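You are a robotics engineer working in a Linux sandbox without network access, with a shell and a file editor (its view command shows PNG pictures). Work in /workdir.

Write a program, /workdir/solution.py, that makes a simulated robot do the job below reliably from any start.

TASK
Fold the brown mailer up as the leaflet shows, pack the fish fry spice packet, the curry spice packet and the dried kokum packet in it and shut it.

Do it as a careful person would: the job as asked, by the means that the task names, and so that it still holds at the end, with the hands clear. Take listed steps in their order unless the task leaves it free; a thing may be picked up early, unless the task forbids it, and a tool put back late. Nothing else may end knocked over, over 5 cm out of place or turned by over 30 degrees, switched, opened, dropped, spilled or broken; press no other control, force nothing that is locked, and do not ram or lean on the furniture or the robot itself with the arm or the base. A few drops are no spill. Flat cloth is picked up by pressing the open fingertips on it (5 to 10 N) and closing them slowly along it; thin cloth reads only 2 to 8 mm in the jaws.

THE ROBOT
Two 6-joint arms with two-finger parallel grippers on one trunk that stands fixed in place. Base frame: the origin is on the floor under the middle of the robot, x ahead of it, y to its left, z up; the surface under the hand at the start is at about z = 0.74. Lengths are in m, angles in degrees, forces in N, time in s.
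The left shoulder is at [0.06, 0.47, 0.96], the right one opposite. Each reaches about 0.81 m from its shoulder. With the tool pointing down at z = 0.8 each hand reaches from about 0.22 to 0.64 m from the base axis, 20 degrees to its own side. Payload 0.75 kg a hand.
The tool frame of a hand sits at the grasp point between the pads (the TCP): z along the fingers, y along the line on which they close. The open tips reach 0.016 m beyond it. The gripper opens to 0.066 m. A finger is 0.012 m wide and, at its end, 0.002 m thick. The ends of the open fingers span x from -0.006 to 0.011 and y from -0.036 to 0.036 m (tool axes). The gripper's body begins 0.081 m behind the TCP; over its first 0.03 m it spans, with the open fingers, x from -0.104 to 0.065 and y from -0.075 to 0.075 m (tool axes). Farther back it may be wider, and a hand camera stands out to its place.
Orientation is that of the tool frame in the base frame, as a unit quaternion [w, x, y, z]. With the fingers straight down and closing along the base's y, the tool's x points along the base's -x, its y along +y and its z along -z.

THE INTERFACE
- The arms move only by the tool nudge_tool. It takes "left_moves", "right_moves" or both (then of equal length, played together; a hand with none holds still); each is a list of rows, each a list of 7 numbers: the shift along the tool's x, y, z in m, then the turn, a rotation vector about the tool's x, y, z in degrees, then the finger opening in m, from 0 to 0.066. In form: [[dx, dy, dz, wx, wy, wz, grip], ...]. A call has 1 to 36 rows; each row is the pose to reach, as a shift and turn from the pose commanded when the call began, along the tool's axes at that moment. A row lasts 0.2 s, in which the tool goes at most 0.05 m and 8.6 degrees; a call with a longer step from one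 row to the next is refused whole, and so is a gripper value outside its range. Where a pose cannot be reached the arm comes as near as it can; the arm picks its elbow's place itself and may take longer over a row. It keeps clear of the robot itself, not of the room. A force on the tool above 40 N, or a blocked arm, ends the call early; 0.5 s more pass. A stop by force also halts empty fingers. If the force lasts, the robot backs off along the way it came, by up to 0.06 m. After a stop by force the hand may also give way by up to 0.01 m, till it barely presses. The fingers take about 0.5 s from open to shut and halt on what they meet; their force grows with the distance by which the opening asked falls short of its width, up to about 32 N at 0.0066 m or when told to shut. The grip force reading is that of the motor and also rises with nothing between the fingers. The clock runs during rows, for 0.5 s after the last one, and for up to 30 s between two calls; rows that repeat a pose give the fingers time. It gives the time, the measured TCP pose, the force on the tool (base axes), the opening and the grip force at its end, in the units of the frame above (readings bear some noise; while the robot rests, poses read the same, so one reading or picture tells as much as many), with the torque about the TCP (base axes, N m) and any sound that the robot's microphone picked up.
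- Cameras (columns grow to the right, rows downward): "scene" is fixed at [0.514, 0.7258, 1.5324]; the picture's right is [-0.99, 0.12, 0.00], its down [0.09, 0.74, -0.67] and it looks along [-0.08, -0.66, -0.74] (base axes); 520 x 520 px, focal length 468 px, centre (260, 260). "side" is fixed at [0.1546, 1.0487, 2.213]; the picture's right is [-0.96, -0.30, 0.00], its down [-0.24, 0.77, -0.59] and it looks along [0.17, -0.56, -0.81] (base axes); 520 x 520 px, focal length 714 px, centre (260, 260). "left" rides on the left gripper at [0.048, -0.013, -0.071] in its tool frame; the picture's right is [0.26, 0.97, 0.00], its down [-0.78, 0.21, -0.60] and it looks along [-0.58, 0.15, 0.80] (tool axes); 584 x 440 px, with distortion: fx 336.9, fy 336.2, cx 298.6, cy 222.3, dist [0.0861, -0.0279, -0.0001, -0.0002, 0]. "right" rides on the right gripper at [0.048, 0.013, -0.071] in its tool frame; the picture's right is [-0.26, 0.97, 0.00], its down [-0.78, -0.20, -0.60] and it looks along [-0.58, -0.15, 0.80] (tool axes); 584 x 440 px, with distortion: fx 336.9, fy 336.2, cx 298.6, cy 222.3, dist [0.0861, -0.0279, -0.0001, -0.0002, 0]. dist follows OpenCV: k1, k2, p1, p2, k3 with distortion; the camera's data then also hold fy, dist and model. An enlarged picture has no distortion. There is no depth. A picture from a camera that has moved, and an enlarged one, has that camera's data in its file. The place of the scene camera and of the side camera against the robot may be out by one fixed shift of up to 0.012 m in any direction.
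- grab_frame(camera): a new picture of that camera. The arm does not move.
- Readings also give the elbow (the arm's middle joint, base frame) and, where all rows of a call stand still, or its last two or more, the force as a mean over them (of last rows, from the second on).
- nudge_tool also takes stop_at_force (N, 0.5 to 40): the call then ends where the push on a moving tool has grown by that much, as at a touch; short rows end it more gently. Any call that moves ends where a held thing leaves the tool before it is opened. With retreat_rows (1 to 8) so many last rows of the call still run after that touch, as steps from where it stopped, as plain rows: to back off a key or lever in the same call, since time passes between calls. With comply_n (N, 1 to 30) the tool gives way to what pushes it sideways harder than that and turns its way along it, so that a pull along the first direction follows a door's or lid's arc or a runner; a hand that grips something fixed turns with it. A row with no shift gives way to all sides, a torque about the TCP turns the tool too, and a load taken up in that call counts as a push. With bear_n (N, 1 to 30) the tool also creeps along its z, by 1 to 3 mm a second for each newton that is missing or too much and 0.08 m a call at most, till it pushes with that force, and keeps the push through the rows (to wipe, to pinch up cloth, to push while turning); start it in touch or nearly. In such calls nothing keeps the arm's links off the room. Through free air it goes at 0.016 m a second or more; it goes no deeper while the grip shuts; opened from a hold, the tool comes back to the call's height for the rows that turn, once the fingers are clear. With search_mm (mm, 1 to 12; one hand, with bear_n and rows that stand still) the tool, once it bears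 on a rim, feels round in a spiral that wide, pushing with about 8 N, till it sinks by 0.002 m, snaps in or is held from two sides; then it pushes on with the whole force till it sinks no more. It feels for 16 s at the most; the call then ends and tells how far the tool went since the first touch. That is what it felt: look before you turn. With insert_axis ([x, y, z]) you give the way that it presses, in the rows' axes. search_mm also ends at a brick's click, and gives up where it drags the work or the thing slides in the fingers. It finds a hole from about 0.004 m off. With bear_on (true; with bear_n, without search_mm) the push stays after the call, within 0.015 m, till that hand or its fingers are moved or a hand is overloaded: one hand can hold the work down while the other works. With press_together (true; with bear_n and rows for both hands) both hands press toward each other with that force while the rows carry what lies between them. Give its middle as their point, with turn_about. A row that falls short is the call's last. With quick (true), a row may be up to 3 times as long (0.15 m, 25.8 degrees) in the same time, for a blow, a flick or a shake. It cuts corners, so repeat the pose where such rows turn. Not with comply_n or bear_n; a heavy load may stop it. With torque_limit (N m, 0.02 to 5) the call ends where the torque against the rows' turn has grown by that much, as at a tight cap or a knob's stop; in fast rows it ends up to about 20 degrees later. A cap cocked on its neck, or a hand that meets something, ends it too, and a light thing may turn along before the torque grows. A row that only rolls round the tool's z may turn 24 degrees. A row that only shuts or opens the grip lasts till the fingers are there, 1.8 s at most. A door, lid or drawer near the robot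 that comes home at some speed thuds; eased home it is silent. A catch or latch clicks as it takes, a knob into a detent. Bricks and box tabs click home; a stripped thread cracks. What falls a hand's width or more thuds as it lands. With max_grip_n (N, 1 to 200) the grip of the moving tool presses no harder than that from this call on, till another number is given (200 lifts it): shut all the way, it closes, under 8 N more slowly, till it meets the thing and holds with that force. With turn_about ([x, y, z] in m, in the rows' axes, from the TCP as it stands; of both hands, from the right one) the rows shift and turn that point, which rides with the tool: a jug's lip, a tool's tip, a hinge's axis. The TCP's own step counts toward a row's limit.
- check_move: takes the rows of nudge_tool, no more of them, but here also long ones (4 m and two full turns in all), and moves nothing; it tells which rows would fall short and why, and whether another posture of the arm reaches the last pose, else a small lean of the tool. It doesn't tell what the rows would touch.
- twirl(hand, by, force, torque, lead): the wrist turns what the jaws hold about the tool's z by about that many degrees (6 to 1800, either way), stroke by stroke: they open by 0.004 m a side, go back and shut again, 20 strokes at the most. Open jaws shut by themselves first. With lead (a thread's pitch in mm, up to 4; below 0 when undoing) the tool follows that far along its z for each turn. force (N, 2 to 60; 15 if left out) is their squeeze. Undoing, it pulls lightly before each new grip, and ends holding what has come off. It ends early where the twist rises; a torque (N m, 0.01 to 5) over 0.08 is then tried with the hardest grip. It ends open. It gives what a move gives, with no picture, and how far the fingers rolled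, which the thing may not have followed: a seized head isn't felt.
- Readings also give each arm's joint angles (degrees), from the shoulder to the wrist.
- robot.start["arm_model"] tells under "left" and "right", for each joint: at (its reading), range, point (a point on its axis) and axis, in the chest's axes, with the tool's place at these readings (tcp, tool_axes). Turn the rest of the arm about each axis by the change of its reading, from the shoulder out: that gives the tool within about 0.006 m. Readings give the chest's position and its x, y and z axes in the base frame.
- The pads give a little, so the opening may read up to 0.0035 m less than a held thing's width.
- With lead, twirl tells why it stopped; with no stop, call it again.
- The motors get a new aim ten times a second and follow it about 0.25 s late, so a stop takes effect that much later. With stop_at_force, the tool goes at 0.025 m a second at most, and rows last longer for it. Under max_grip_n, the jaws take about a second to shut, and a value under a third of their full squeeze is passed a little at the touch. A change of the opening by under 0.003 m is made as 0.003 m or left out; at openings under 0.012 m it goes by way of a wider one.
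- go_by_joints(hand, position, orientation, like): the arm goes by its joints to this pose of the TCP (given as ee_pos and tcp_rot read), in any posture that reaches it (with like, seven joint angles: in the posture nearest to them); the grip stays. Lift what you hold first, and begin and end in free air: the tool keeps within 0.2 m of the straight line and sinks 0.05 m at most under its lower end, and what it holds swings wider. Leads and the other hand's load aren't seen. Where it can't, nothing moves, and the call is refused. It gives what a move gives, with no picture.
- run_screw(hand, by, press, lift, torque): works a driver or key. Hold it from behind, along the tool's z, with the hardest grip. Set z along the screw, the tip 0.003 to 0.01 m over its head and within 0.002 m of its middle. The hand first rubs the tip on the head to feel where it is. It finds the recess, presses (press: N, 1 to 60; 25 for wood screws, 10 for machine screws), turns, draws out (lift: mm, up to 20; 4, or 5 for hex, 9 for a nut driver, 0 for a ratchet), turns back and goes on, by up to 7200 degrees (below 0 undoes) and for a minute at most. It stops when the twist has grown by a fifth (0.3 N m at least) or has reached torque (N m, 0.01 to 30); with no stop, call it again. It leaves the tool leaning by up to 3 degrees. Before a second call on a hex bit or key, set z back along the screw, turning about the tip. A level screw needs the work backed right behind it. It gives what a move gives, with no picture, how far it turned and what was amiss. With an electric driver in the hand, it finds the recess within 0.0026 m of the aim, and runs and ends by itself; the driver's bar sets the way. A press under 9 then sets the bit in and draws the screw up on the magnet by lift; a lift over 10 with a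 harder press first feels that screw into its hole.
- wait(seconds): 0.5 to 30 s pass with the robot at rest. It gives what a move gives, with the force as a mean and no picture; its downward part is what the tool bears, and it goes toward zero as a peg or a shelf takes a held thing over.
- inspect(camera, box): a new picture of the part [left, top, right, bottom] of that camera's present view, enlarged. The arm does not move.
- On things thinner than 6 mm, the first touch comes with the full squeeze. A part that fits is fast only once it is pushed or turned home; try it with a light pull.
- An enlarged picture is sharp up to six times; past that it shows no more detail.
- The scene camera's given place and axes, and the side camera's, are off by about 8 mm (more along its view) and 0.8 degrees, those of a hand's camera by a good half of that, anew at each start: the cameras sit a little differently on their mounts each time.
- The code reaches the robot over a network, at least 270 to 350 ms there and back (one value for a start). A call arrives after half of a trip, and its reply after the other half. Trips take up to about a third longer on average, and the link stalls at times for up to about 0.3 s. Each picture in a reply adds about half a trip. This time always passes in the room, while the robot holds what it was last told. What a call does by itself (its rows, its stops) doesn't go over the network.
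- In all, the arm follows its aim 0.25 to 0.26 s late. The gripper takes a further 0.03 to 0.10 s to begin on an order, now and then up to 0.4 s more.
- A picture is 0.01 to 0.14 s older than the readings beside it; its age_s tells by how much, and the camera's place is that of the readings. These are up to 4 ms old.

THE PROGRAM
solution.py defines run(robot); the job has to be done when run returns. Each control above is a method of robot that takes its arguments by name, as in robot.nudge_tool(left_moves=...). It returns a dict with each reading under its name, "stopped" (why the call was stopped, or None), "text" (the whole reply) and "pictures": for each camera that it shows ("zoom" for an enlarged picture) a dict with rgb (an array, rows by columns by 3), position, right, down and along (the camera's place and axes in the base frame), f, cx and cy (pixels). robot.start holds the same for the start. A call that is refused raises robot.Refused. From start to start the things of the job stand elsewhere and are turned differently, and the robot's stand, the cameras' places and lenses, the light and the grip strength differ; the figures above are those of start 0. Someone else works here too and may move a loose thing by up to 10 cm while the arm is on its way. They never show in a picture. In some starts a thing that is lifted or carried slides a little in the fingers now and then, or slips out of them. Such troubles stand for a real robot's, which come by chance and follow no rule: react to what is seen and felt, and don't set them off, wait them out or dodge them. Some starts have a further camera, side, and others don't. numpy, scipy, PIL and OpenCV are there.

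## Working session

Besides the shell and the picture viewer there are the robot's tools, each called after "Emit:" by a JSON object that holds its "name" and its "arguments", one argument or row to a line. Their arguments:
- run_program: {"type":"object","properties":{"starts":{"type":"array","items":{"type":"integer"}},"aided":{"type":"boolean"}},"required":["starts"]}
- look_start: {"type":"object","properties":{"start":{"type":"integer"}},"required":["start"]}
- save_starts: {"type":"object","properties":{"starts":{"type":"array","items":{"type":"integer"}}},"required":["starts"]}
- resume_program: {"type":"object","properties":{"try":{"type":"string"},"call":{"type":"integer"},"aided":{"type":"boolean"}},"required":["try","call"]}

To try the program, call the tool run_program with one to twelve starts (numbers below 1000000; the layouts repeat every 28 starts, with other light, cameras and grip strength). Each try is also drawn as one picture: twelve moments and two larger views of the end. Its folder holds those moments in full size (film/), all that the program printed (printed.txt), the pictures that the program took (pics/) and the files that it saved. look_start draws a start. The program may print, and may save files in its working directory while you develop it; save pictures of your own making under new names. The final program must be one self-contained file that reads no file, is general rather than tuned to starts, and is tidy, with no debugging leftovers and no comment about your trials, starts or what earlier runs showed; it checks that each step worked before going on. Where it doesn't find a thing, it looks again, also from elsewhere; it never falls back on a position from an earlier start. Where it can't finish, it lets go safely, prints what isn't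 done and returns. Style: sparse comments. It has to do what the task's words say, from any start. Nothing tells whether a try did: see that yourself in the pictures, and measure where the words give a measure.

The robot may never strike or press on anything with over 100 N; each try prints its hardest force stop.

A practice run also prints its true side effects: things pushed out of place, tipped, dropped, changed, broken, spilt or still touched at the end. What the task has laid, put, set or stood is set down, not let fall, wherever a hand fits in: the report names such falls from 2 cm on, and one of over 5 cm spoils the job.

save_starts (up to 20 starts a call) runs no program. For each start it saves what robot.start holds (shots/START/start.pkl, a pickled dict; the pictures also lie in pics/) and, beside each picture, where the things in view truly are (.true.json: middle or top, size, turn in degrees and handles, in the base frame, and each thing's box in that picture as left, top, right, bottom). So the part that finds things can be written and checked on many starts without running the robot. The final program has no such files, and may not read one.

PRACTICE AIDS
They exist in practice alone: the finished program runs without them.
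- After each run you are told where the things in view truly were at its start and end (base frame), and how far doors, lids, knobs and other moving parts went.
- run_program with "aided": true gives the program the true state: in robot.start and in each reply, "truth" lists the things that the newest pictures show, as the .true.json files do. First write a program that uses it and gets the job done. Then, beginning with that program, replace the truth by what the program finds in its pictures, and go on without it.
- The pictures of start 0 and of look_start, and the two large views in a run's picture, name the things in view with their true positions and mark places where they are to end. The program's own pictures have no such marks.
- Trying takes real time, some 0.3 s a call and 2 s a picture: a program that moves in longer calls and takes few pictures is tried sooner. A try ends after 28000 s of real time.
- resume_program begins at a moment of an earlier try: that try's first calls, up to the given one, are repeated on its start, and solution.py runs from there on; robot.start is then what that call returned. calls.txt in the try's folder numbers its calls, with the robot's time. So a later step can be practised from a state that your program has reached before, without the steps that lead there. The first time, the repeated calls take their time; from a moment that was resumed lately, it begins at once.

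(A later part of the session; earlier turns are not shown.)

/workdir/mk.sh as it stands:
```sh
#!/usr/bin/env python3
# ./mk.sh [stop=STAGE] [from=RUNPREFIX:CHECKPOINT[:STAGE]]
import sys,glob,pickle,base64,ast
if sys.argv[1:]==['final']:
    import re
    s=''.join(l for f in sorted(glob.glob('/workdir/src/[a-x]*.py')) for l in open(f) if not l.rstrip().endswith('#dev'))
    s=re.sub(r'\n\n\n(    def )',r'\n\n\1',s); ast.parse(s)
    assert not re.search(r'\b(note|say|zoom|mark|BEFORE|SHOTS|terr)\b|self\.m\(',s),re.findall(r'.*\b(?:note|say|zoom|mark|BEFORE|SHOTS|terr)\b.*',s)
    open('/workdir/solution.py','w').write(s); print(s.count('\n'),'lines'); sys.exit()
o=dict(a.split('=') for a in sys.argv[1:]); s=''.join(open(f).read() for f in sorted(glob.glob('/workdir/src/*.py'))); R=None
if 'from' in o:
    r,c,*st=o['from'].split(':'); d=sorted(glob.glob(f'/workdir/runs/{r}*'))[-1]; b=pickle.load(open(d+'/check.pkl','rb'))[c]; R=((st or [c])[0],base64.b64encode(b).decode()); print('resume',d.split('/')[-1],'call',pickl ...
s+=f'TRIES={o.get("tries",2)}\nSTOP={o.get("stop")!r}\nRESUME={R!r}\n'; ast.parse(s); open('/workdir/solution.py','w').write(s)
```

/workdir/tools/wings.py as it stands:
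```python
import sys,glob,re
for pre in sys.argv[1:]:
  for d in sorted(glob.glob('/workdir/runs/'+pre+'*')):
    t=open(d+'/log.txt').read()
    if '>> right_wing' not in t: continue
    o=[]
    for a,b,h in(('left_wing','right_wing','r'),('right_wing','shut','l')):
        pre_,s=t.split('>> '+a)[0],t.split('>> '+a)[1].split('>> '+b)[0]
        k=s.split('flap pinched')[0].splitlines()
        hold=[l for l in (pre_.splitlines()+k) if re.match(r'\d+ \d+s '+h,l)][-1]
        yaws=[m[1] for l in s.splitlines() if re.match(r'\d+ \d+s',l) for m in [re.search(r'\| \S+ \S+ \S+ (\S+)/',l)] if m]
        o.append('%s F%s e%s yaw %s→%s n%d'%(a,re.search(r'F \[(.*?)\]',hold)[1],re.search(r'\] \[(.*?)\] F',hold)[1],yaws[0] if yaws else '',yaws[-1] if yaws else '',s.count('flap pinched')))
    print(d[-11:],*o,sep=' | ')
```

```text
truly, at the end (base frame, m): brown mailer middle [0.318, 0.107, 0.741], turned -87.0 degrees; fish fry spice packet middle [0.318, 0.114, 0.751], turned 95.0 degrees; brown mailer inside top [0.322, 0.108, 0.743], turned -87.0 degrees; curry spice packet middle [0.318, 0.112, 0.767], turned 94.0 degrees; dried kokum packet middle [0.319, 0.112, 0.783], turned 93.0 degrees; brown mailer left wall top middle [0.313, 0.207, 0.814], turned to 92.9 degrees (shut 90.0, open 0.0); brown mailer left outer wall middle [0.312, 0.211, 0.778], turned to 89.6 degrees (shut 90.0, open 0.0); brown mailer left lid wing middle [0.315, 0.198, 0.786], turned to 93.0 degrees (shut 90.0, open 0.0); brown mailer left front ear middle [0.283, 0.206, 0.777], turned to 89.5 degrees (shut 90.0, open 0.0); brown mailer left inner wall middle [0.313, 0.204, 0.779], turned to 86.5 degrees (shut 90.0, open 0.0); brown mailer left back ear middle [0.341, 0.209, 0.776], turned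 to 89.5 degrees (shut 90.0, open 0.0); narrow parcel tray middle [0.42, -0.269, 0.745], turned 40.0 degrees; brown mailer right wall top middle [0.323, 0.007, 0.814], turned to 93.4 degrees (shut 90.0, open 0.0); brown mailer right outer wall middle [0.323, 0.004, 0.778], turned to 89.6 degrees (shut 90.0, open 0.0); brown mailer right front ear middle [0.294, 0.006, 0.777], turned to 89.5 degrees (shut 90.0, open 0.0); brown mailer right inner wall middle [0.323, 0.011, 0.778], turned to 86.0 degrees (shut 90.0, open 0.0)
truly, parts that move: brown mailer right outer wall turns from 90 (shut) to 0 (open) degrees: -0 at the start, -0.4 to 90.3 on the way, 89.6 at the end; brown mailer right front ear turns from 90 (shut) to 0 (open) degrees: -0 at the start, -10.4 to 172 on the way, 89.5 at the end; brown mailer right wall top turns from 90 (shut) to 0 (open) degrees: 0 at the start, -0.1 to 99.3 on the way, 93.4 at the end; brown mailer right inner wall turns from 90 (shut) to 0 (open) degrees: 0 at the start, 0 to 111 on the way, 86 at the end; brown mailer right back ear turns from 90 (shut) to 0 (open) degrees: 0 at the start, -44.3 to 172 on the way, 89.5 at the end; brown mailer front wall turns from 90 (shut) to 0 (open) degrees: -0 at the start, -0 to 140.1 on the way, 89.3 at the end; brown mailer back wall turns from 90 (shut) to 0 (open) degrees: -0 at the start, -0 to 151.2 on the way, 91 at the end; brown mailer right lid wing turns from 90 (shut) to 0 (open) degrees: 0 at the start, -2.6 to 172 on the way, 93 at the end

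start 143: the program ran to its end; ended at 689 s after 346 calls; force stops 0; side effects: none; picture: runs/095_start143/film.png
truly, at the start (base frame, m): brown mailer middle [0.4, 0.159, 0.741], turned -69.0 degrees; fish fry spice packet middle [0.419, -0.285, 0.752], turned -94.0 degrees; brown mailer inside top [0.404, 0.16, 0.743], turned -69.0 degrees; curry spice packet middle [0.513, -0.296, 0.752], turned -101.0 degrees; dried kokum packet middle [0.607, -0.308, 0.752], turned -95.0 degrees; brown mailer front wall middle [0.318, 0.127, 0.741], turned to -0.0 degrees (shut 90.0, open 0.0); brown mailer right front ear middle [0.364, 0.013, 0.741], turned to -0.0 degrees (shut 90.0, open 0.0); brown mailer left front ear middle [0.275, 0.242, 0.741], turned to -0.0 degrees (shut 90.0, open 0.0); brown mailer right outer wall middle [0.451, 0.028, 0.741], turned to -0.0 degrees (shut 90.0, open 0.0); brown mailer back wall middle [0.482, 0.191, 0.741], turned to -0.0 degrees (shut 90.0, open 0.0); brown mailer left outer wall middle [0.349, 0.289, 0.741], turned to -0.0 degrees (shut 90.0, open 0.0); narrow parcel tray middle [0.513, -0.296, 0.745], turned -97.0 degrees; brown mailer right wall top middle [0.465, -0.009, 0.741], turned to 0.0 degrees (shut 90.0, open 0.0); brown mailer right back ear middle [0.525, 0.076, 0.741], turned to 0.0 degrees (shut 90.0, open 0.0); brown mailer left wall top middle [0.335, 0.326, 0.741], turned to 0.0 degrees (shut 90.0, open 0.0); brown mailer left back ear middle [0.436, 0.304, 0.741], turned to 0.0 degrees (shut 90.0, open 0.0)
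truly, at the end (base frame, m): brown mailer middle [0.319, 0.111, 0.741], turned -89.0 degrees; fish fry spice packet middle [0.318, 0.112, 0.751], turned -87.0 degrees; brown mailer inside top [0.323, 0.111, 0.743], turned -89.0 degrees; curry spice packet middle [0.319, 0.108, 0.767], turned -89.0 degrees; dried kokum packet middle [0.317, 0.104, 0.783], turned -88.0 degrees; brown mailer left wall top middle [0.317, 0.211, 0.814], turned to 92.6 degrees (shut 90.0, open 0.0); brown mailer left outer wall middle [0.317, 0.215, 0.778], turned to 89.6 degrees (shut 90.0, open 0.0); brown mailer left lid wing middle [0.32, 0.202, 0.786], turned to 92.8 degrees (shut 90.0, open 0.0); brown mailer left front ear middle [0.288, 0.211, 0.777], turned to 89.5 degrees (shut 90.0, open 0.0); brown mailer left inner wall middle [0.317, 0.208, 0.779], turned to 86.8 degrees (shut 90.0, open 0.0); brown mailer left back ear middle [0.345, 0.212, 0.776], turned to 89.5 degrees (shut 90.0, open 0.0); brown mailer right wall top middle [0.321, 0.011, 0.814], turned to 93.6 degrees (shut 90.0, open 0.0); brown mailer right outer wall middle [0.321, 0.008, 0.778], turned to 89.6 degrees (shut 90.0, open 0.0); brown mailer right front ear middle [0.292, 0.01, 0.777], turned to 89.5 degrees (shut 90.0, open 0.0); brown mailer right inner wall middle [0.321, 0.015, 0.778], turned to 85.8 degrees (shut 90.0, open 0.0); brown mailer right lid wing middle [0.323, 0.021, 0.786], turned to 93.0 degrees (shut 90.0, open 0.0)
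truly, parts that move: brown mailer front wall turns from 90 (shut) to 0 (open) degrees: -0 at the start, -0 to 136.7 on the way, 89.3 at the end; brown mailer right front ear turns from 90 (shut) to 0 (open) degrees: -0 at the start, -12.9 to 172 on the way, 89.5 at the end; brown mailer left front ear turns from 90 (shut) to 0 (open) degrees: -0 at the start, -3.9 to 172 on the way, 89.5 at the end; brown mailer right outer wall turns from 90 (shut) to 0 (open) degrees: -0 at the start, -0.5 to 90.3 on the way, 89.6 at the end; brown mailer back wall turns from 90 (shut) to 0 (open) degrees: -0 at the start, -0 to 153.6 on the way, 91 at the end; brown mailer left outer wall turns from 90 (shut) to 0 (open) degrees: -0 at the start, -0 to 90.4 on the way, 89.6 at the end; brown mailer right wall top turns from 90 (shut) to 0 (open) degrees: 0 at the start, -0.2 to 99.1 on the way, 93.6 at the end; brown mailer right back ear turns from 90 (shut) to 0 (open) degrees: 0 at the start, -52.9 to 172 on the way, 89.5 at the end

start 144: the program ran to its end; ended at 694 s after 349 calls; force stops 0; side effects: none; picture: runs/095_start144/film.png
truly, at the start (base frame, m): brown mailer middle [0.293, 0.215, 0.741], turned -60.0 degrees; fish fry spice packet middle [0.44, -0.294, 0.752], turned 39.0 degrees; brown mailer inside top [0.296, 0.217, 0.743], turned -60.0 degrees; curry spice packet middle [0.384, -0.217, 0.752], turned 32.0 degrees; dried kokum packet middle [0.328, -0.141, 0.752], turned 38.0 degrees; brown mailer right back ear middle [0.429, 0.152, 0.741], turned to 0.0 degrees (shut 90.0, open 0.0); brown mailer right outer wall middle [0.362, 0.094, 0.741], turned to -0.0 degrees (shut 90.0, open 0.0); brown mailer right wall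 top middle [0.382, 0.059, 0.741], turned to 0.0 degrees (shut 90.0, open 0.0); brown mailer back wall middle [0.369, 0.259, 0.741], turned to -0.0 degrees (shut 90.0, open 0.0); brown mailer right lid wing middle [0.502, 0.199, 0.741], turned to 0.0 degrees (shut 90.0, open 0.0); brown mailer right inner wall middle [0.402, 0.026, 0.741], turned to 0.0 degrees (shut 90.0, open 0.0); brown mailer right front ear middle [0.279, 0.066, 0.741], turned to -0.0 degrees (shut 90.0, open 0.0); brown mailer lid middle [0.444, 0.302, 0.741], turned to -0.0 degrees (shut 90.0, open 0.0); brown mailer front wall middle [0.217, 0.172, 0.741], turned to -0.0 degrees (shut 90.0, open 0.0); narrow parcel tray middle [0.384, -0.217, 0.745], turned 36.0 degrees; brown mailer left back ear middle [0.306, 0.365, 0.741], turned to 0.0 degrees (shut 90.0, open 0.0)
truly, at the end (base frame, m): brown mailer middle [0.314, 0.116, 0.741], turned -86.0 degrees; fish fry spice packet middle [0.314, 0.12, 0.751], turned 94.0 degrees; curry spice packet middle [0.312, 0.117, 0.767], turned 94.0 degrees; dried kokum packet middle [0.314, 0.118, 0.783], turned 94.0 degrees; brown mailer left wall top middle [0.307, 0.216, 0.814], turned to 90.9 degrees (shut 90.0, open 0.0); narrow parcel tray middle [0.384, -0.217, 0.745], turned 36.0 degrees; brown mailer left outer wall middle [0.307, 0.219, 0.778], turned to 89.6 degrees (shut 90.0, open 0.0); brown mailer left lid wing middle [0.31, 0.206, 0.786], turned to 92.9 degrees (shut 90.0, open 0.0); brown mailer left inner wall middle [0.307, 0.212, 0.779], turned to 88.5 degrees (shut 90.0, open 0.0); brown mailer left front ear middle [0.278, 0.214, 0.777], turned to 89.5 degrees (shut 90.0, open 0.0); brown mailer left back ear middle [0.335,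 0.217, 0.776], turned to 89.5 degrees (shut 90.0, open 0.0); brown mailer right wall top middle [0.32, 0.016, 0.814], turned to 93.4 degrees (shut 90.0, open 0.0); brown mailer right outer wall middle [0.32, 0.012, 0.778], turned to 89.6 degrees (shut 90.0, open 0.0); brown mailer right front ear middle [0.291, 0.014, 0.777], turned to 89.5 degrees (shut 90.0, open 0.0); brown mailer right inner wall middle [0.32, 0.02, 0.778], turned to 86.0 degrees (shut 90.0, open 0.0); brown mailer right lid wing middle [0.322, 0.026, 0.786], turned to 93.2 degrees (shut 90.0, open 0.0)
truly, parts that move: brown mailer right back ear turns from 90 (shut) to 0 (open) degrees: 0 at the start, -45.3 to 172 on the way, 89.5 at the end; brown mailer right outer wall turns from 90 (shut) to 0 (open) degrees: -0 at the start, -0.2 to 90.3 on the way, 89.6 at the end; brown mailer right wall top turns from 90 (shut) to 0 (open) degrees: 0 at the start, -0.1 to 99 on the way, 93.4 at the end; brown mailer back wall turns from 90 (shut) to 0 (open) degrees: -0 at the start, -0 to 151.4 on the way, 91 at the end; brown mailer right lid wing turns from 90 (shut) to 0 (open) degrees: 0 at the start, -1.3 to 172 on the way, 93.2 at the end; brown mailer right inner wall turns from 90 (shut) to 0 (open) degrees: 0 at the start, 0 to 110.4 on the way, 86 at the end; brown mailer right front ear turns from 90 (shut) to 0 (open) degrees: -0 at the start, -11.4 to 172 on the way, 89.5 at the end; brown mailer lid turns from 90 (shut) to 0 (open) degrees: -0 at the start, -62.4 to 91.5 on the way, 91.4 at the end

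start 145: the program ran to its end; ended at 721 s after 372 calls; force stops 0; side effects: none; picture: runs/095_start145/film.png
truly, at the start (base frame, m): brown mailer middle [0.388, 0.196, 0.741], turned -65.0 degrees; fish fry spice packet middle [0.463, -0.199, 0.752], turned -135.0 degrees; brown mailer inside top [0.391, 0.198, 0.743], turned -65.0 degrees; curry spice packet middle [0.526, -0.269, 0.752], turned -142.0 degrees; dried kokum packet middle [0.589, -0.34, 0.752], turned -136.0 degrees; narrow parcel tray middle [0.526, -0.269, 0.745], turned -138.0 degrees; brown mailer front wall middle [0.308, 0.159, 0.741], turned to -0.0 degrees (shut 90.0, open 0.0); brown mailer right front ear middle [0.362, 0.048, 0.741], turned to -0.0 degrees (shut 90.0, open 0.0); brown mailer right outer wall middle [0.447, 0.07, 0.741], turned to -0.0 degrees (shut 90.0, open 0.0); brown mailer right wall top middle [0.464, 0.034, 0.741], turned to 0.0 degrees (shut 90.0, open 0.0); brown mailer right inner wall middle [0.481, -0.001, 0.741], turned to 0.0 degrees (shut 90.0, open 0.0); brown mailer left front ear middle [0.257, 0.27, 0.741], turned to -0.0 degrees (shut 90.0, open 0.0); brown mailer back wall middle [0.467, 0.234, 0.741], turned to -0.0 degrees (shut 90.0, open 0.0); brown mailer right back ear middle [0.518, 0.122, 0.741], turned to 0.0 degrees (shut 90.0, open 0.0); brown mailer left outer wall middle [0.328, 0.323, 0.741], turned to -0.0 degrees (shut 90.0, open 0.0); brown mailer left back ear middle [0.413, 0.344, 0.741], turned to 0.0 degrees (shut 90.0, open 0.0)
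truly, at the end (base frame, m): brown mailer middle [0.321, 0.111, 0.741], turned -88.0 degrees; fish fry spice packet middle [0.322, 0.111, 0.751], turned -87.0 degrees; curry spice packet middle [0.324, 0.105, 0.767], turned -88.0 degrees; dried kokum packet middle [0.321, 0.114, 0.783], turned -88.0 degrees; brown mailer left wall top middle [0.317, 0.211, 0.814], turned to 91.6 degrees (shut 90.0, open 0.0); brown mailer left outer wall middle [0.317, 0.214, 0.778], turned to 89.6 degrees (shut 90.0, open 0.0); brown mailer left lid wing middle [0.32, 0.202, 0.786], turned to 92.7 degrees (shut 90.0, open 0.0); brown mailer left front ear middle [0.288, 0.21, 0.777], turned to 89.5 degrees (shut 90.0, open 0.0); brown mailer left inner wall middle [0.317, 0.207, 0.779], turned to 87.8 degrees (shut 90.0, open 0.0); brown mailer left back ear middle [0.345, 0.212, 0.776], turned to 89.5 degrees (shut 90.0, open 0.0); brown mailer right wall top middle [0.325, 0.011, 0.814], turned to 92.9 degrees (shut 90.0, open 0.0); brown mailer right outer wall middle [0.325, 0.008, 0.778], turned to 89.6 degrees (shut 90.0, open 0.0); brown mailer right inner wall middle [0.325, 0.015, 0.779], turned to 86.5 degrees (shut 90.0, open 0.0); brown mailer right lid wing middle [0.327, 0.02, 0.786], turned to 92.8 degrees (shut 90.0, open 0.0); brown mailer lid middle [0.321, 0.111, 0.812], turned to 91.4 degrees (shut 90.0, open 0.0); narrow parcel tray middle [0.526, -0.269, 0.745], turned -138.0 degrees
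truly, parts that move: brown mailer front wall turns from 90 (shut) to 0 (open) degrees: -0 at the start, -0 to 137.6 on the way, 89.3 at the end; brown mailer right front ear turns from 90 (shut) to 0 (open) degrees: -0 at the start, -8.1 to 172 on the way, 89.5 at the end; brown mailer right outer wall turns from 90 (shut) to 0 (open) degrees: -0 at the start, -0.3 to 90.3 on the way, 89.6 at the end; brown mailer right wall top turns from 90 (shut) to 0 (open) degrees: 0 at the start, -0.2 to 98.9 on the way, 92.9 at the end; brown mailer right inner wall turns from 90 (shut) to 0 (open) degrees: 0 at the start, 0 to 110.7 on the way, 86.5 at the end; brown mailer left front ear turns from 90 (shut) to 0 (open) degrees: -0 at the start, -5.9 to 172 on the way, 89.5 at the end; brown mailer back wall turns from 90 (shut) to 0 (open) degrees: -0 at the start, -0 to 153.2 on the way, 91 at the end; brown mailer right back ear turns from 90 (shut) to 0 (open) degrees: 0 at the start, -51.4 to 172 on the way, 89.5 at the end

start 146: the program ran to its end; ended at 714 s after 366 calls; force stops 0; side effects: none; picture: runs/095_start146/film.png
truly, at the start (base frame, m): brown mailer middle [0.376, 0.271, 0.741], turned -112.0 degrees; fish fry spice packet middle [0.43, -0.269, 0.752], turned -79.0 degrees; brown mailer inside top [0.38, 0.27, 0.743], turned -112.0 degrees; curry spice packet middle [0.524, -0.255, 0.752], turned -86.0 degrees; dried kokum packet middle [0.618, -0.241, 0.752], turned -80.0 degrees; brown mailer right outer wall middle [0.324, 0.141, 0.741], turned to -0.0 degrees (shut 90.0, open 0.0); brown mailer right wall top middle [0.309, 0.104, 0.741], turned to 0.0 degrees (shut 90.0, open 0.0); brown mailer right inner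 wall middle [0.295, 0.068, 0.741], turned to 0.0 degrees (shut 90.0, open 0.0); brown mailer right front ear middle [0.25, 0.189, 0.741], turned to -0.0 degrees (shut 90.0, open 0.0); brown mailer right back ear middle [0.411, 0.125, 0.741], turned to 0.0 degrees (shut 90.0, open 0.0); brown mailer front wall middle [0.294, 0.304, 0.741], turned to 0.0 degrees (shut 90.0, open 0.0); brown mailer back wall middle [0.458, 0.238, 0.741], turned to -0.0 degrees (shut 90.0, open 0.0); brown mailer right lid wing middle [0.493, 0.096, 0.741], turned to 0.0 degrees (shut 90.0, open 0.0); brown mailer lid middle [0.538, 0.206, 0.741], turned to -0.0 degrees (shut 90.0, open 0.0); brown mailer left front ear middle [0.341, 0.417, 0.741], turned to -0.0 degrees (shut 90.0, open 0.0); narrow parcel tray middle [0.524, -0.255, 0.745], turned -82.0 degrees
truly, at the end (base frame, m): brown mailer middle [0.324, 0.115, 0.741], turned -88.0 degrees; fish fry spice packet middle [0.323, 0.124, 0.751], turned -88.0 degrees; brown mailer inside top [0.328, 0.115, 0.743], turned -88.0 degrees; curry spice packet middle [0.324, 0.112, 0.767], turned -88.0 degrees; dried kokum packet middle [0.324, 0.116, 0.783], turned -89.0 degrees; brown mailer left wall top middle [0.322, 0.215, 0.814], turned to 92.0 degrees (shut 90.0, open 0.0); brown mailer left outer wall middle [0.321, 0.218, 0.778], turned to 89.6 degrees (shut 90.0, open 0.0); brown mailer left lid wing middle [0.324, 0.205, 0.786], turned to 92.7 degrees (shut 90.0, open 0.0); brown mailer left front ear middle [0.293, 0.214, 0.777], turned to 89.5 degrees (shut 90.0, open 0.0); brown mailer left inner wall middle [0.322, 0.211, 0.779], turned to 87.4 degrees (shut 90.0, open 0.0); brown mailer left back ear middle [0.35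, 0.216, 0.776], turned to 89.5 degrees (shut 90.0, open 0.0); brown mailer right wall top middle [0.327, 0.015, 0.814], turned to 93.0 degrees (shut 90.0, open 0.0); brown mailer right outer wall middle [0.327, 0.011, 0.778], turned to 89.6 degrees (shut 90.0, open 0.0); brown mailer right front ear middle [0.298, 0.014, 0.777], turned to 89.5 degrees (shut 90.0, open 0.0); brown mailer right inner wall middle [0.327, 0.018, 0.779], turned to 86.5 degrees (shut 90.0, open 0.0); brown mailer right lid wing middle [0.329, 0.024, 0.786], turned to 93.3 degrees (shut 90.0, open 0.0)
truly, parts that move: brown mailer right outer wall turns from 90 (shut) to 0 (open) degrees: -0 at the start, -0.4 to 90.4 on the way, 89.6 at the end; brown mailer right wall top turns from 90 (shut) to 0 (open) degrees: 0 at the start, -0.2 to 99.1 on the way, 93 at the end; brown mailer right inner wall turns from 90 (shut) to 0 (open) degrees: 0 at the start, 0 to 109.9 on the way, 86.5 at the end; brown mailer right front ear turns from 90 (shut) to 0 (open) degrees: -0 at the start, -14.3 to 172 on the way, 89.5 at the end; brown mailer right back ear turns from 90 (shut) to 0 (open) degrees: 0 at the start, -43.1 to 172 on the way, 89.5 at the end; brown mailer front wall turns from 90 (shut) to 0 (open) degrees: 0 at the start, 0 to 134.7 on the way, 89.3 at the end; brown mailer back wall turns from 90 (shut) to 0 (open) degrees: -0 at the start, -0 to 150.9 on the way, 91 at the end; brown mailer right lid wing turns from 90 (shut) to 0 (open) degrees: 0 at the start, -1 to 172 on the way, 93.3 at the end

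start 147: the program ran to its end; ended at 702 s after 358 calls; force stops 0; side effects: none; picture: runs/095_start147/film.png
truly, at the start (base frame, m): brown mailer middle [0.33, 0.129, 0.741], turned -64.0 degrees; fish fry spice packet middle [0.418, -0.326, 0.752], turned -93.0 degrees; brown mailer inside top [0.334, 0.131, 0.743], turned -64.0 degrees; curry spice packet middle [0.512, -0.336, 0.752], turned -100.0 degrees; dried kokum packet middle [0.606, -0.346, 0.752], turned -94.0 degrees; narrow parcel tray middle [0.512, -0.336, 0.745], turned -96.0 degrees; brown mailer right inner wall middle [0.426, -0.068, 0.741], turned to 0.0 degrees (shut 90.0, open 0.0); brown mailer right wall top middle [0.409, -0.033, 0.741], turned to 0.0 degrees (shut 90.0, open 0.0); brown mailer right front ear middle [0.306, -0.019, 0.741], turned to -0.0 degrees (shut 90.0, open 0.0); brown mailer front wall middle [0.251, 0.09, 0.741], turned to -0.0 degrees (shut 90.0, open 0.0); brown mailer right outer wall middle [0.392, 0.003, 0.741], turned to -0.0 degrees (shut 90.0, open 0.0); brown mailer right back ear middle [0.462, 0.056, 0.741], turned to 0.0 degrees (shut 90.0, open 0.0); brown mailer back wall middle [0.41, 0.167, 0.741], turned to -0.0 degrees (shut 90.0, open 0.0); brown mailer left front ear middle [0.199, 0.201, 0.741], turned to -0.0 degrees (shut 90.0, open 0.0); brown mailer left outer wall middle [0.269, 0.255, 0.741], turned to -0.0 degrees (shut 90.0, open 0.0); brown mailer left back ear middle [0.354, 0.277, 0.741], turned to 0.0 degrees (shut 90.0, open 0.0)
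truly, at the end (base frame, m): brown mailer middle [0.313, 0.111, 0.741], turned -88.0 degrees; fish fry spice packet middle [0.311, 0.114, 0.751], turned -87.0 degrees; brown mailer inside top [0.317, 0.111, 0.743], turned -88.0 degrees; curry spice packet middle [0.311, 0.11, 0.767], turned -86.0 degrees; dried kokum packet middle [0.312, 0.113, 0.783], turned -88.0 degrees; brown mailer left wall top middle [0.31, 0.211, 0.814], turned to 91.3 degrees (shut 90.0, open 0.0); brown mailer left outer wall middle [0.31, 0.214, 0.778], turned to 89.6 degrees (shut 90.0, open 0.0); brown mailer left lid wing middle [0.313, 0.201, 0.786], turned to 93.1 degrees (shut 90.0, open 0.0); brown mailer left front ear middle [0.281, 0.21, 0.777], turned to 89.5 degrees (shut 90.0, open 0.0); brown mailer left inner wall middle [0.31, 0.207, 0.779], turned to 88.1 degrees (shut 90.0, open 0.0); brown mailer left back ear middle [0.338, 0.212, 0.776], turned to 89.5 degrees (shut 90.0, open 0.0); brown mailer right wall top middle [0.316, 0.011, 0.814], turned to 93.2 degrees (shut 90.0, open 0.0); brown mailer right outer wall middle [0.316, 0.007, 0.778], turned to 89.6 degrees (shut 90.0, open 0.0); brown mailer right front ear middle [0.287, 0.01, 0.777], turned to 89.5 degrees (shut 90.0, open 0.0); brown mailer right inner wall middle [0.316, 0.014, 0.779], turned to 86.3 degrees (shut 90.0, open 0.0); brown mailer right lid wing middle [0.318, 0.02, 0.786], turned to 93.2 degrees (shut 90.0, open 0.0)
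truly, parts that move: brown mailer right inner wall turns from 90 (shut) to 0 (open) degrees: 0 at the start, 0 to 111.1 on the way, 86.3 at the end; brown mailer right wall top turns from 90 (shut) to 0 (open) degrees: 0 at the start, -0.1 to 99 on the way, 93.2 at the end; brown mailer right front ear turns from 90 (shut) to 0 (open) degrees: -0 at the start, -21.9 to 172 on the way, 89.5 at the end; brown mailer front wall turns from 90 (shut) to 0 (open) degrees: -0 at the start, -0 to 134.7 on the way, 89.3 at the end; brown mailer right outer wall turns from 90 (shut) to 0 (open) degrees: -0 at the start, -0.4 to 90.3 on the way, 89.6 at the end; brown mailer right back ear turns from 90 (shut) to 0 (open) degrees: 0 at the start, -45.1 to 172 on the way, 89.5 at the end; brown mailer back wall turns from 90 (shut) to 0 (open) degrees: -0 at the start, -0 to 151.4 on the way, 91 at the end; brown mailer left front ear turns from 90 (shut) to 0 (open) degrees: -0 at the start, -0.4 to 172 on the way, 89.5 at the end

start 148: the program ran to its end; ended at 720 s after 371 calls; force stops 0; side effects: none; picture: runs/095_start148/film.png
truly, at the start (base frame, m): brown mailer middle [0.392, 0.277, 0.741], turned -99.0 degrees; fish fry spice packet middle [0.44, -0.265, 0.752], turned 13.0 degrees; brown mailer inside top [0.396, 0.276, 0.743], turned -99.0 degrees; curry spice packet middle [0.424, -0.172, 0.752], turned 6.0 degrees; dried kokum packet middle [0.407, -0.078, 0.752], turned 12.0 degrees; brown mailer right outer wall middle [0.37, 0.138, 0.741], turned to -0.0 degrees (shut 90.0, open 0.0); brown mailer right front ear middle [0.288, 0.168, 0.741], turned to -0.0 degrees (shut 90.0, open 0.0); brown mailer right wall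 top middle [0.364, 0.099, 0.741], turned to 0.0 degrees (shut 90.0, open 0.0); narrow parcel tray middle [0.424, -0.172, 0.745], turned 10.0 degrees; brown mailer right back ear middle [0.459, 0.142, 0.741], turned to 0.0 degrees (shut 90.0, open 0.0); brown mailer front wall middle [0.305, 0.29, 0.741], turned to -0.0 degrees (shut 90.0, open 0.0); brown mailer right inner wall middle [0.359, 0.06, 0.741], turned to 0.0 degrees (shut 90.0, open 0.0); brown mailer back wall middle [0.479, 0.263, 0.741], turned to -0.0 degrees (shut 90.0, open 0.0); brown mailer right lid wing middle [0.545, 0.133, 0.741], turned to 0.0 degrees (shut 90.0, open 0.0); brown mailer lid middle [0.564, 0.25, 0.741], turned to -0.0 degrees (shut 90.0, open 0.0); brown mailer left front ear middle [0.325, 0.411, 0.741], turned to -0.0 degrees (shut 90.0, open 0.0)
truly, at the end (base frame, m): brown mailer middle [0.315, 0.118, 0.741], turned -88.0 degrees; fish fry spice packet middle [0.314, 0.121, 0.751], turned 93.0 degrees; brown mailer inside top [0.319, 0.118, 0.743], turned -88.0 degrees; dried kokum packet middle [0.314, 0.12, 0.783], turned 92.0 degrees; brown mailer left wall top middle [0.311, 0.218, 0.814], turned to 92.1 degrees (shut 90.0, open 0.0); brown mailer left outer wall middle [0.311, 0.221, 0.778], turned to 89.6 degrees (shut 90.0, open 0.0); brown mailer left front ear middle [0.282, 0.216, 0.777], turned to 89.5 degrees (shut 90.0, open 0.0); brown mailer left lid wing middle [0.314, 0.208, 0.786], turned to 94.1 degrees (shut 90.0, open 0.0); brown mailer left inner wall middle [0.311, 0.214, 0.779], turned to 87.3 degrees (shut 90.0, open 0.0); brown mailer left back ear middle [0.339, 0.219, 0.776], turned to 89.5 degrees (shut 90.0, open 0.0); narrow parcel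 tray middle [0.423, -0.172, 0.745], turned 10.0 degrees; brown mailer right wall top middle [0.32, 0.018, 0.814], turned to 94.0 degrees (shut 90.0, open 0.0); brown mailer right outer wall middle [0.32, 0.014, 0.778], turned to 89.6 degrees (shut 90.0, open 0.0); brown mailer right front ear middle [0.291, 0.016, 0.777], turned to 89.5 degrees (shut 90.0, open 0.0); brown mailer right inner wall middle [0.319, 0.021, 0.778], turned to 85.4 degrees (shut 90.0, open 0.0); brown mailer right lid wing middle [0.322, 0.027, 0.786], turned to 93.2 degrees (shut 90.0, open 0.0)
truly, parts that move: brown mailer right outer wall turns from 90 (shut) to 0 (open) degrees: -0 at the start, -0.3 to 90.3 on the way, 89.6 at the end; brown mailer right front ear turns from 90 (shut) to 0 (open) degrees: -0 at the start, -9.5 to 172 on the way, 89.5 at the end; brown mailer right wall top turns from 90 (shut) to 0 (open) degrees: 0 at the start, -0.2 to 99 on the way, 94 at the end; brown mailer right back ear turns from 90 (shut) to 0 (open) degrees: 0 at the start, -43.3 to 172 on the way, 89.5 at the end; brown mailer front wall turns from 90 (shut) to 0 (open) degrees: -0 at the start, -0 to 139.7 on the way, 89.3 at the end; brown mailer right inner wall turns from 90 (shut) to 0 (open) degrees: 0 at the start, 0 to 110.7 on the way, 85.4 at the end; brown mailer back wall turns from 90 (shut) to 0 (open) degrees: -0 at the start, -0 to 150.9 on the way, 91 at the end; brown mailer right lid wing turns from 90 (shut) to 0 (open) degrees: 0 at the start, -1.5 to 172 on the way, 93.2 at the end
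```

```bash
cd /workdir && ./sm 095; for d in runs/095_*; do echo $d $(grep END $d/notes.txt | cut -c1-220); done; python3 tools/wings.py 095 | tail -30
```

```text
095_start137 ('end', 774) front_wall:98 pack:140 left_wing:30
095_start138 ('end', 706) pack:105 left_wing:30
095_start139 ('end', 714) trouble1:14 right_side1:20 right_latch1:29 left_wing:29
     TROUBLE the right side wall is not rolled over [('right_latch', 1426), ('latch', 1299), ('drag_home', 1261)]
095_start140 ('end', 708) front_wall:95 left_wing:29
095_start141 ('end', 696) left_wing:30
095_start142 ('end', 688) pack:113 left_wing:31
095_start143 ('end', 689) left_wing:30
095_start144 ('end', 694) left_wing:30
095_start145 ('end', 720) front_wall:95 pack:122 left_wing:30
095_start146 ('end', 714) back_wall:155 left_wing:28
095_start147 ('end', 701) pack:116 left_wing:28
095_start148 ('end', 719) back_wall:154 left_wing:30
runs/095_start137 END 322 106 -1 1/0 lbe=90 lfe=90 lin=89 lout=90 ltop=91 lwing=93 rfe=90 rin=86 rout=90 rtop=93 rwing=93
runs/095_start138 END 316 116 -1 1/0 lbe=90 lfe=90 lid=91 lin=88 lout=90 ltop=91 lwing=93 rfe=90 rout=90 rtop=94
runs/095_start139 END 324 113 -1 2/0 lbe=90 lfe=90 lin=90 lout=90 ltop=90 lwing=93 rbe=90 rin=87 rout=90 rtop=93 rwing=93
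runs/095_start140 END 318 119 -1 4/0 lbe=90 lfe=90 lid=91 lin=88 lout=90 ltop=91 lwing=93 rfe=90 rout=90 rtop=93
runs/095_start141 END 321 111 -1 3/0 lbe=90 lfe=90 lin=88 lout=90 ltop=92 lwing=94 rfe=90 rin=86 rout=90 rtop=94 rwing=93
runs/095_start142 END 318 107 -1 3/0 lbe=90 lfe=90 lin=86 lout=90 ltop=93 lwing=93 rfe=90 rin=86 rout=90 rtop=93
runs/095_start143 END 319 111 -1 1/0 lbe=90 lfe=90 lin=87 lout=90 ltop=93 lwing=93 rfe=90 rin=86 rout=90 rtop=94 rwing=93
runs/095_start144 END 314 116 -1 4/0 lbe=90 lfe=90 lin=88 lout=90 ltop=91 lwing=93 rfe=90 rin=86 rout=90 rtop=93 rwing=93
runs/095_start145 END 321 111 -1 2/0 lbe=90 lfe=90 lid=91 lin=88 lout=90 ltop=92 lwing=93 rin=86 rout=90 rtop=93 rwing=93
runs/095_start146 END 324 115 -1 2/0 lbe=90 lfe=90 lin=87 lout=90 ltop=92 lwing=93 rfe=90 rin=86 rout=90 rtop=93 rwing=93
runs/095_start147 END 313 111 -1 2/0 lbe=90 lfe=90 lin=88 lout=90 ltop=91 lwing=93 rfe=90 rin=86 rout=90 rtop=93 rwing=93
runs/095_start148 END 315 118 -1 2/0 lbe=90 lfe=90 lin=87 lout=90 ltop=92 lwing=94 rfe=90 rin=85 rout=90 rtop=94
95_start137 | left_wing F 0 -2 18 e-2  0  2 yaw 1→1 n1 | right_wing F-1  2 18 e-2 -1  2 yaw 1→1 n1
95_start138 | left_wing F 0 -1 17 e-2 -1  2 yaw 1→1 n1 | right_wing F 0  2 16 e-2  2 -1 yaw 1→0 n1
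95_start139 | left_wing F-2 -1 16 e-3 -1 -1 yaw 2→2 n1 | right_wing F 1  2 15 e-3  1  0 yaw 2→2 n1
95_start140 | left_wing F 0 -1 15 e 0 -3 -1 yaw 3→4 n1 | right_wing F 0 -1 16 e-5  0 -1 yaw 4→3 n1
95_start141 | left_wing F 0  2 15 e-3  0  0 yaw 2→2 n1 | right_wing F 0  6 18 e 0  6 -1 yaw 2→2 n1
95_start142 | left_wing F 0  2 14 e-1 -1 -2 yaw 2→3 n1 | right_wing F 1  1 16 e-2  1  0 yaw 3→3 n1
95_start143 | left_wing F-1  0 16 e-2 -1  0 yaw 1→1 n1 | right_wing F 0  0 14 e-3  1 -2 yaw 1→1 n1
95_start144 | left_wing F 0  1 18 e-2 -1  2 yaw 3→3 n1 | right_wing F 0  2 18 e-1  0  2 yaw 3→3 n1
95_start145 | left_wing F-1  1 15 e-1 -3 -1 yaw 2→2 n1 | right_wing F 0  1 14 e-4  1 -1 yaw 2→2 n1
95_start146 | left_wing F 0  0 17 e 0 -2  0 yaw 1→2 n1 | right_wing F 0  1 14 e-4  1 -2 yaw 2→1 n1
95_start147 | left_wing F-1 -2 16 e-1 -2  0 yaw 1→2 n1 | right_wing F 0  2 17 e-1  1  1 yaw 2→1 n1
95_start148 | left_wing F-1 -3 16 e-3 -1 -1 yaw 2→3 n1 | right_wing F 0  2 16 e-3  1  0 yaw 3→3 n1
```

```bash
cd /workdir && awk '/>> right_flap/{f=1} />> pack/{f=0} f' runs/095_start139/notes.txt | cut -c1-260
```

```text
188 362s >> right_flap
190 look r 175 4 -6 -0.0 front=90(90) back=89(89) lid=-32(-32) lfe=90(90) lbe=89(90) lout=89(90) ltop=91(94) lin=90(86) lwing=-3(-3) rfe=95 rbe=94 rwing=-4
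191 carried | 356 249 21 -4/11 back=89 front=90 lbe=90 lfe=90 lid=-32 lin=87 lout=90 ltop=94 lwing=-3
193 under | 357 250 21 -4/11 back=89 front=90 lbe=90 lfe=90 lin=87 lout=90 ltop=94 lwing=-3 rin=3 rout=5 rtop=3
194 carried | 357 247 1 -4/1 back=89 front=90 lbe=90 lfe=90 lin=86 lout=90 ltop=94 lwing=-3 rin=10 rout=17 rtop=10
195 raised | 357 247 -1 -4/0 front=90 lbe=90 lfe=90 lin=87 lout=90 ltop=94 rfe=93 rin=6 rout=70 rtop=7
198 look r 98/150 4 -7 -0.5 front=90(90) back=89(89) lid=-31(-32) tuck=-4 lfe=90(90) lbe=89(90) lout=89(90) ltop=91(94) lin=90(87) lwing=-3(-3) rfe=96 rbe=101 rout=32 rtop=4(1)?
198 383s >> right_side
201 carried | 329 117 -1 3/0 back=89 front=90 lbe=90 lfe=90 lid=-32 lin=87 lout=90 ltop=93 lwing=-3 rbe=94 rfe=93
205 look l 133/m120 -0 -8 -1.1 front=90(90) back=90(89) lid=-33(-32) lfe=90(90) lbe=89(90) lout=89(90) ltop=91(92) lin=90(87) lwing=-2(-3)? rfe=96 rbe=96 rout=31 rin=-4(1)?
210 look r 67/53/56/71/97/104/146 3 -7 -1.1 front=90(90) back=90(89) lid=-31(-32) tuck=-5 lfe=90(90) lbe=89(90) lout=89(90) ltop=91(94) lin=90(86) lwing=-2(-3) rfe=96(93) rbe=95 rout=30 rin=8(1)?
hold off [-4.  2.  3.]
212 rolled | 331 117 -1 4/0 front=90 lbe=90 lfe=90 lin=86 lout=90 ltop=94 rbe=92 rfe=92 rin=59 rout=90 rtop=99
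212 415s >> right_latch
214 pinched up [ -20.3 -106.2   16.6] low [-20.2 -85.4  16.7] F [1. 3. 4.] click 0 | 330 115 -1 3/0 front=90 lbe=90 lfe=90 lin=86 lout=90 ltop=95 rbe=89 rfe=89 rin=87 rout=89 rtop=82
TROUBLE the right side wall is not rolled over [('right_latch', 1426), ('latch', 1299), ('drag_home', 1261)]
215 418s >> trouble1
223 look l 155/137/136/141/138/133/144/m139/m130/m130/m126/m124/m124/m130 3 -8 -0.1 front=90(90) back=90 lid=-32(-32) lfe=90(90) lbe=89(90) lout=89(90) ltop=91(93) lin=90(86) lwing=-1(-3)? rfe=96 rbe=94 rout=94 rtop=63? rin=116?
223 432s >> right_ears1
223 432s >> right_flap1
223 432s >> right_side1
228 look r 90/85/83/98/87/84/115/m72/m68/m53/m76/m62/m69/m97 4 -5 -0.2 front=90(90) back=90(89) lid=-31(-32) tuck=-4 lfe=90(90) lbe=89(90) lout=89(90) ltop=91(94) lin=90(86) lwing=-1(-3) rfe=99(90)? rbe=94? rout=89 rtop=71(69)? rin=105?
hold off [-5.  1.  3.]
230 rolled | 332 116 -1 3/0 lbe=90 lfe=90 lin=86 lout=90 ltop=94 lwing=-3 rbe=90 rfe=89 rin=86 rout=89 rtop=72
230 452s >> right_latch1
232 pinched up [ -17.6 -105.3   14.9] low [-17.6 -96.9  14.9] F [-1. -0. -1.] click 0 | 333 117 0 3/0 lbe=90 lfe=90 lin=86 lout=90 ltop=95 lwing=-3 rbe=90 rfe=90 rin=111 rout=90 rtop=69
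234 pushed up [ -19.9 -119.4   22. ] low [-20.  -97.5  22.1] F [ 2. 11. -4.] click 0 | 332 115 0 3/1 lbe=90 lfe=90 lin=85 lout=90 ltop=95 lwing=-3 rbe=90 rfe=90 rin=110 rout=90 rtop=70
235 dragged up [ -20.7 -119.2   13.4] low [-20.7 -97.6  13.6] F [-0.  6.  5.] click 1 | 332 115 -1 3/0 lbe=90 lfe=90 lin=85 lout=90 ltop=95 lwing=-3 rbe=90 rfe=90 rin=100 rout=90 rtop=80
237 hover up [  29.7 -103.5   89. ] low [-11.4 -91.7  66.9] F [-3. -3. -0.] click 1 | 332 115 0 3/0 lbe=90 lfe=90 lin=85 lout=90 ltop=95 rbe=90 rfe=90 rin=99 rout=90 rtop=80
238 landed up [  28.3 -104.    78.2] low [-12.8 -92.1  56.3] F [-4. -4.  6.] click 1 | 332 115 -1 3/0 lbe=89 lfe=90 lin=85 lout=90 ltop=95 rbe=90 rfe=90 rin=100 rout=90 rtop=80
239 closed up [  28.9 -100.2   77.2] low [-13.2 -92.2  54.1] F [ 1. 11.  7.] click 1 | 332 115 -1 3/0 lbe=90 lfe=90 lin=85 lout=90 ltop=95 rbe=90 rfe=90 rin=98 rout=90 rtop=82
240 pressed up [ 29.  -99.7  75.1] low [-14.5 -91.9  51.3] F [-4.  2. 25.] click 1 | 332 115 -1 3/0 lbe=89 lfe=90 lin=85 lout=90 ltop=95 rbe=90 rfe=90 rin=85 rout=90 rtop=95
243 firm | 332 115 0 3/0 lbe=90 lfe=90 lin=85 lout=90 ltop=95 lwing=-3 rbe=90 rfe=90 rin=86 rout=90 rtop=94
```

```bash
cd /workdir && cp -r src old/src_095 && ./mk.sh final && cmp solution.py old/final_095_untested.py && python3 -m pyflakes solution.py 2>&1 | head; sed -n '/^# -* the mailer/,/^# -* the job/p' solution.py | head -5; grep -n '^# ' solution.py
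```

```text
1731 lines
python3.13: No module named pyflakes
# ---------------------------------------------------------------- the mailer's shape

def die_cut():
    """Panels of the flat blank: parent, a point on the crease, its axis, outline.

70:# ---------------------------------------------------------------- arms
320:# ---------------------------------------------------------------- the mailer's shape
373:# ---------------------------------------------------------------- fitting shapes to pictures
751:# ---------------------------------------------------------------- the packets
821:# ---------------------------------------------------------------- the job
```

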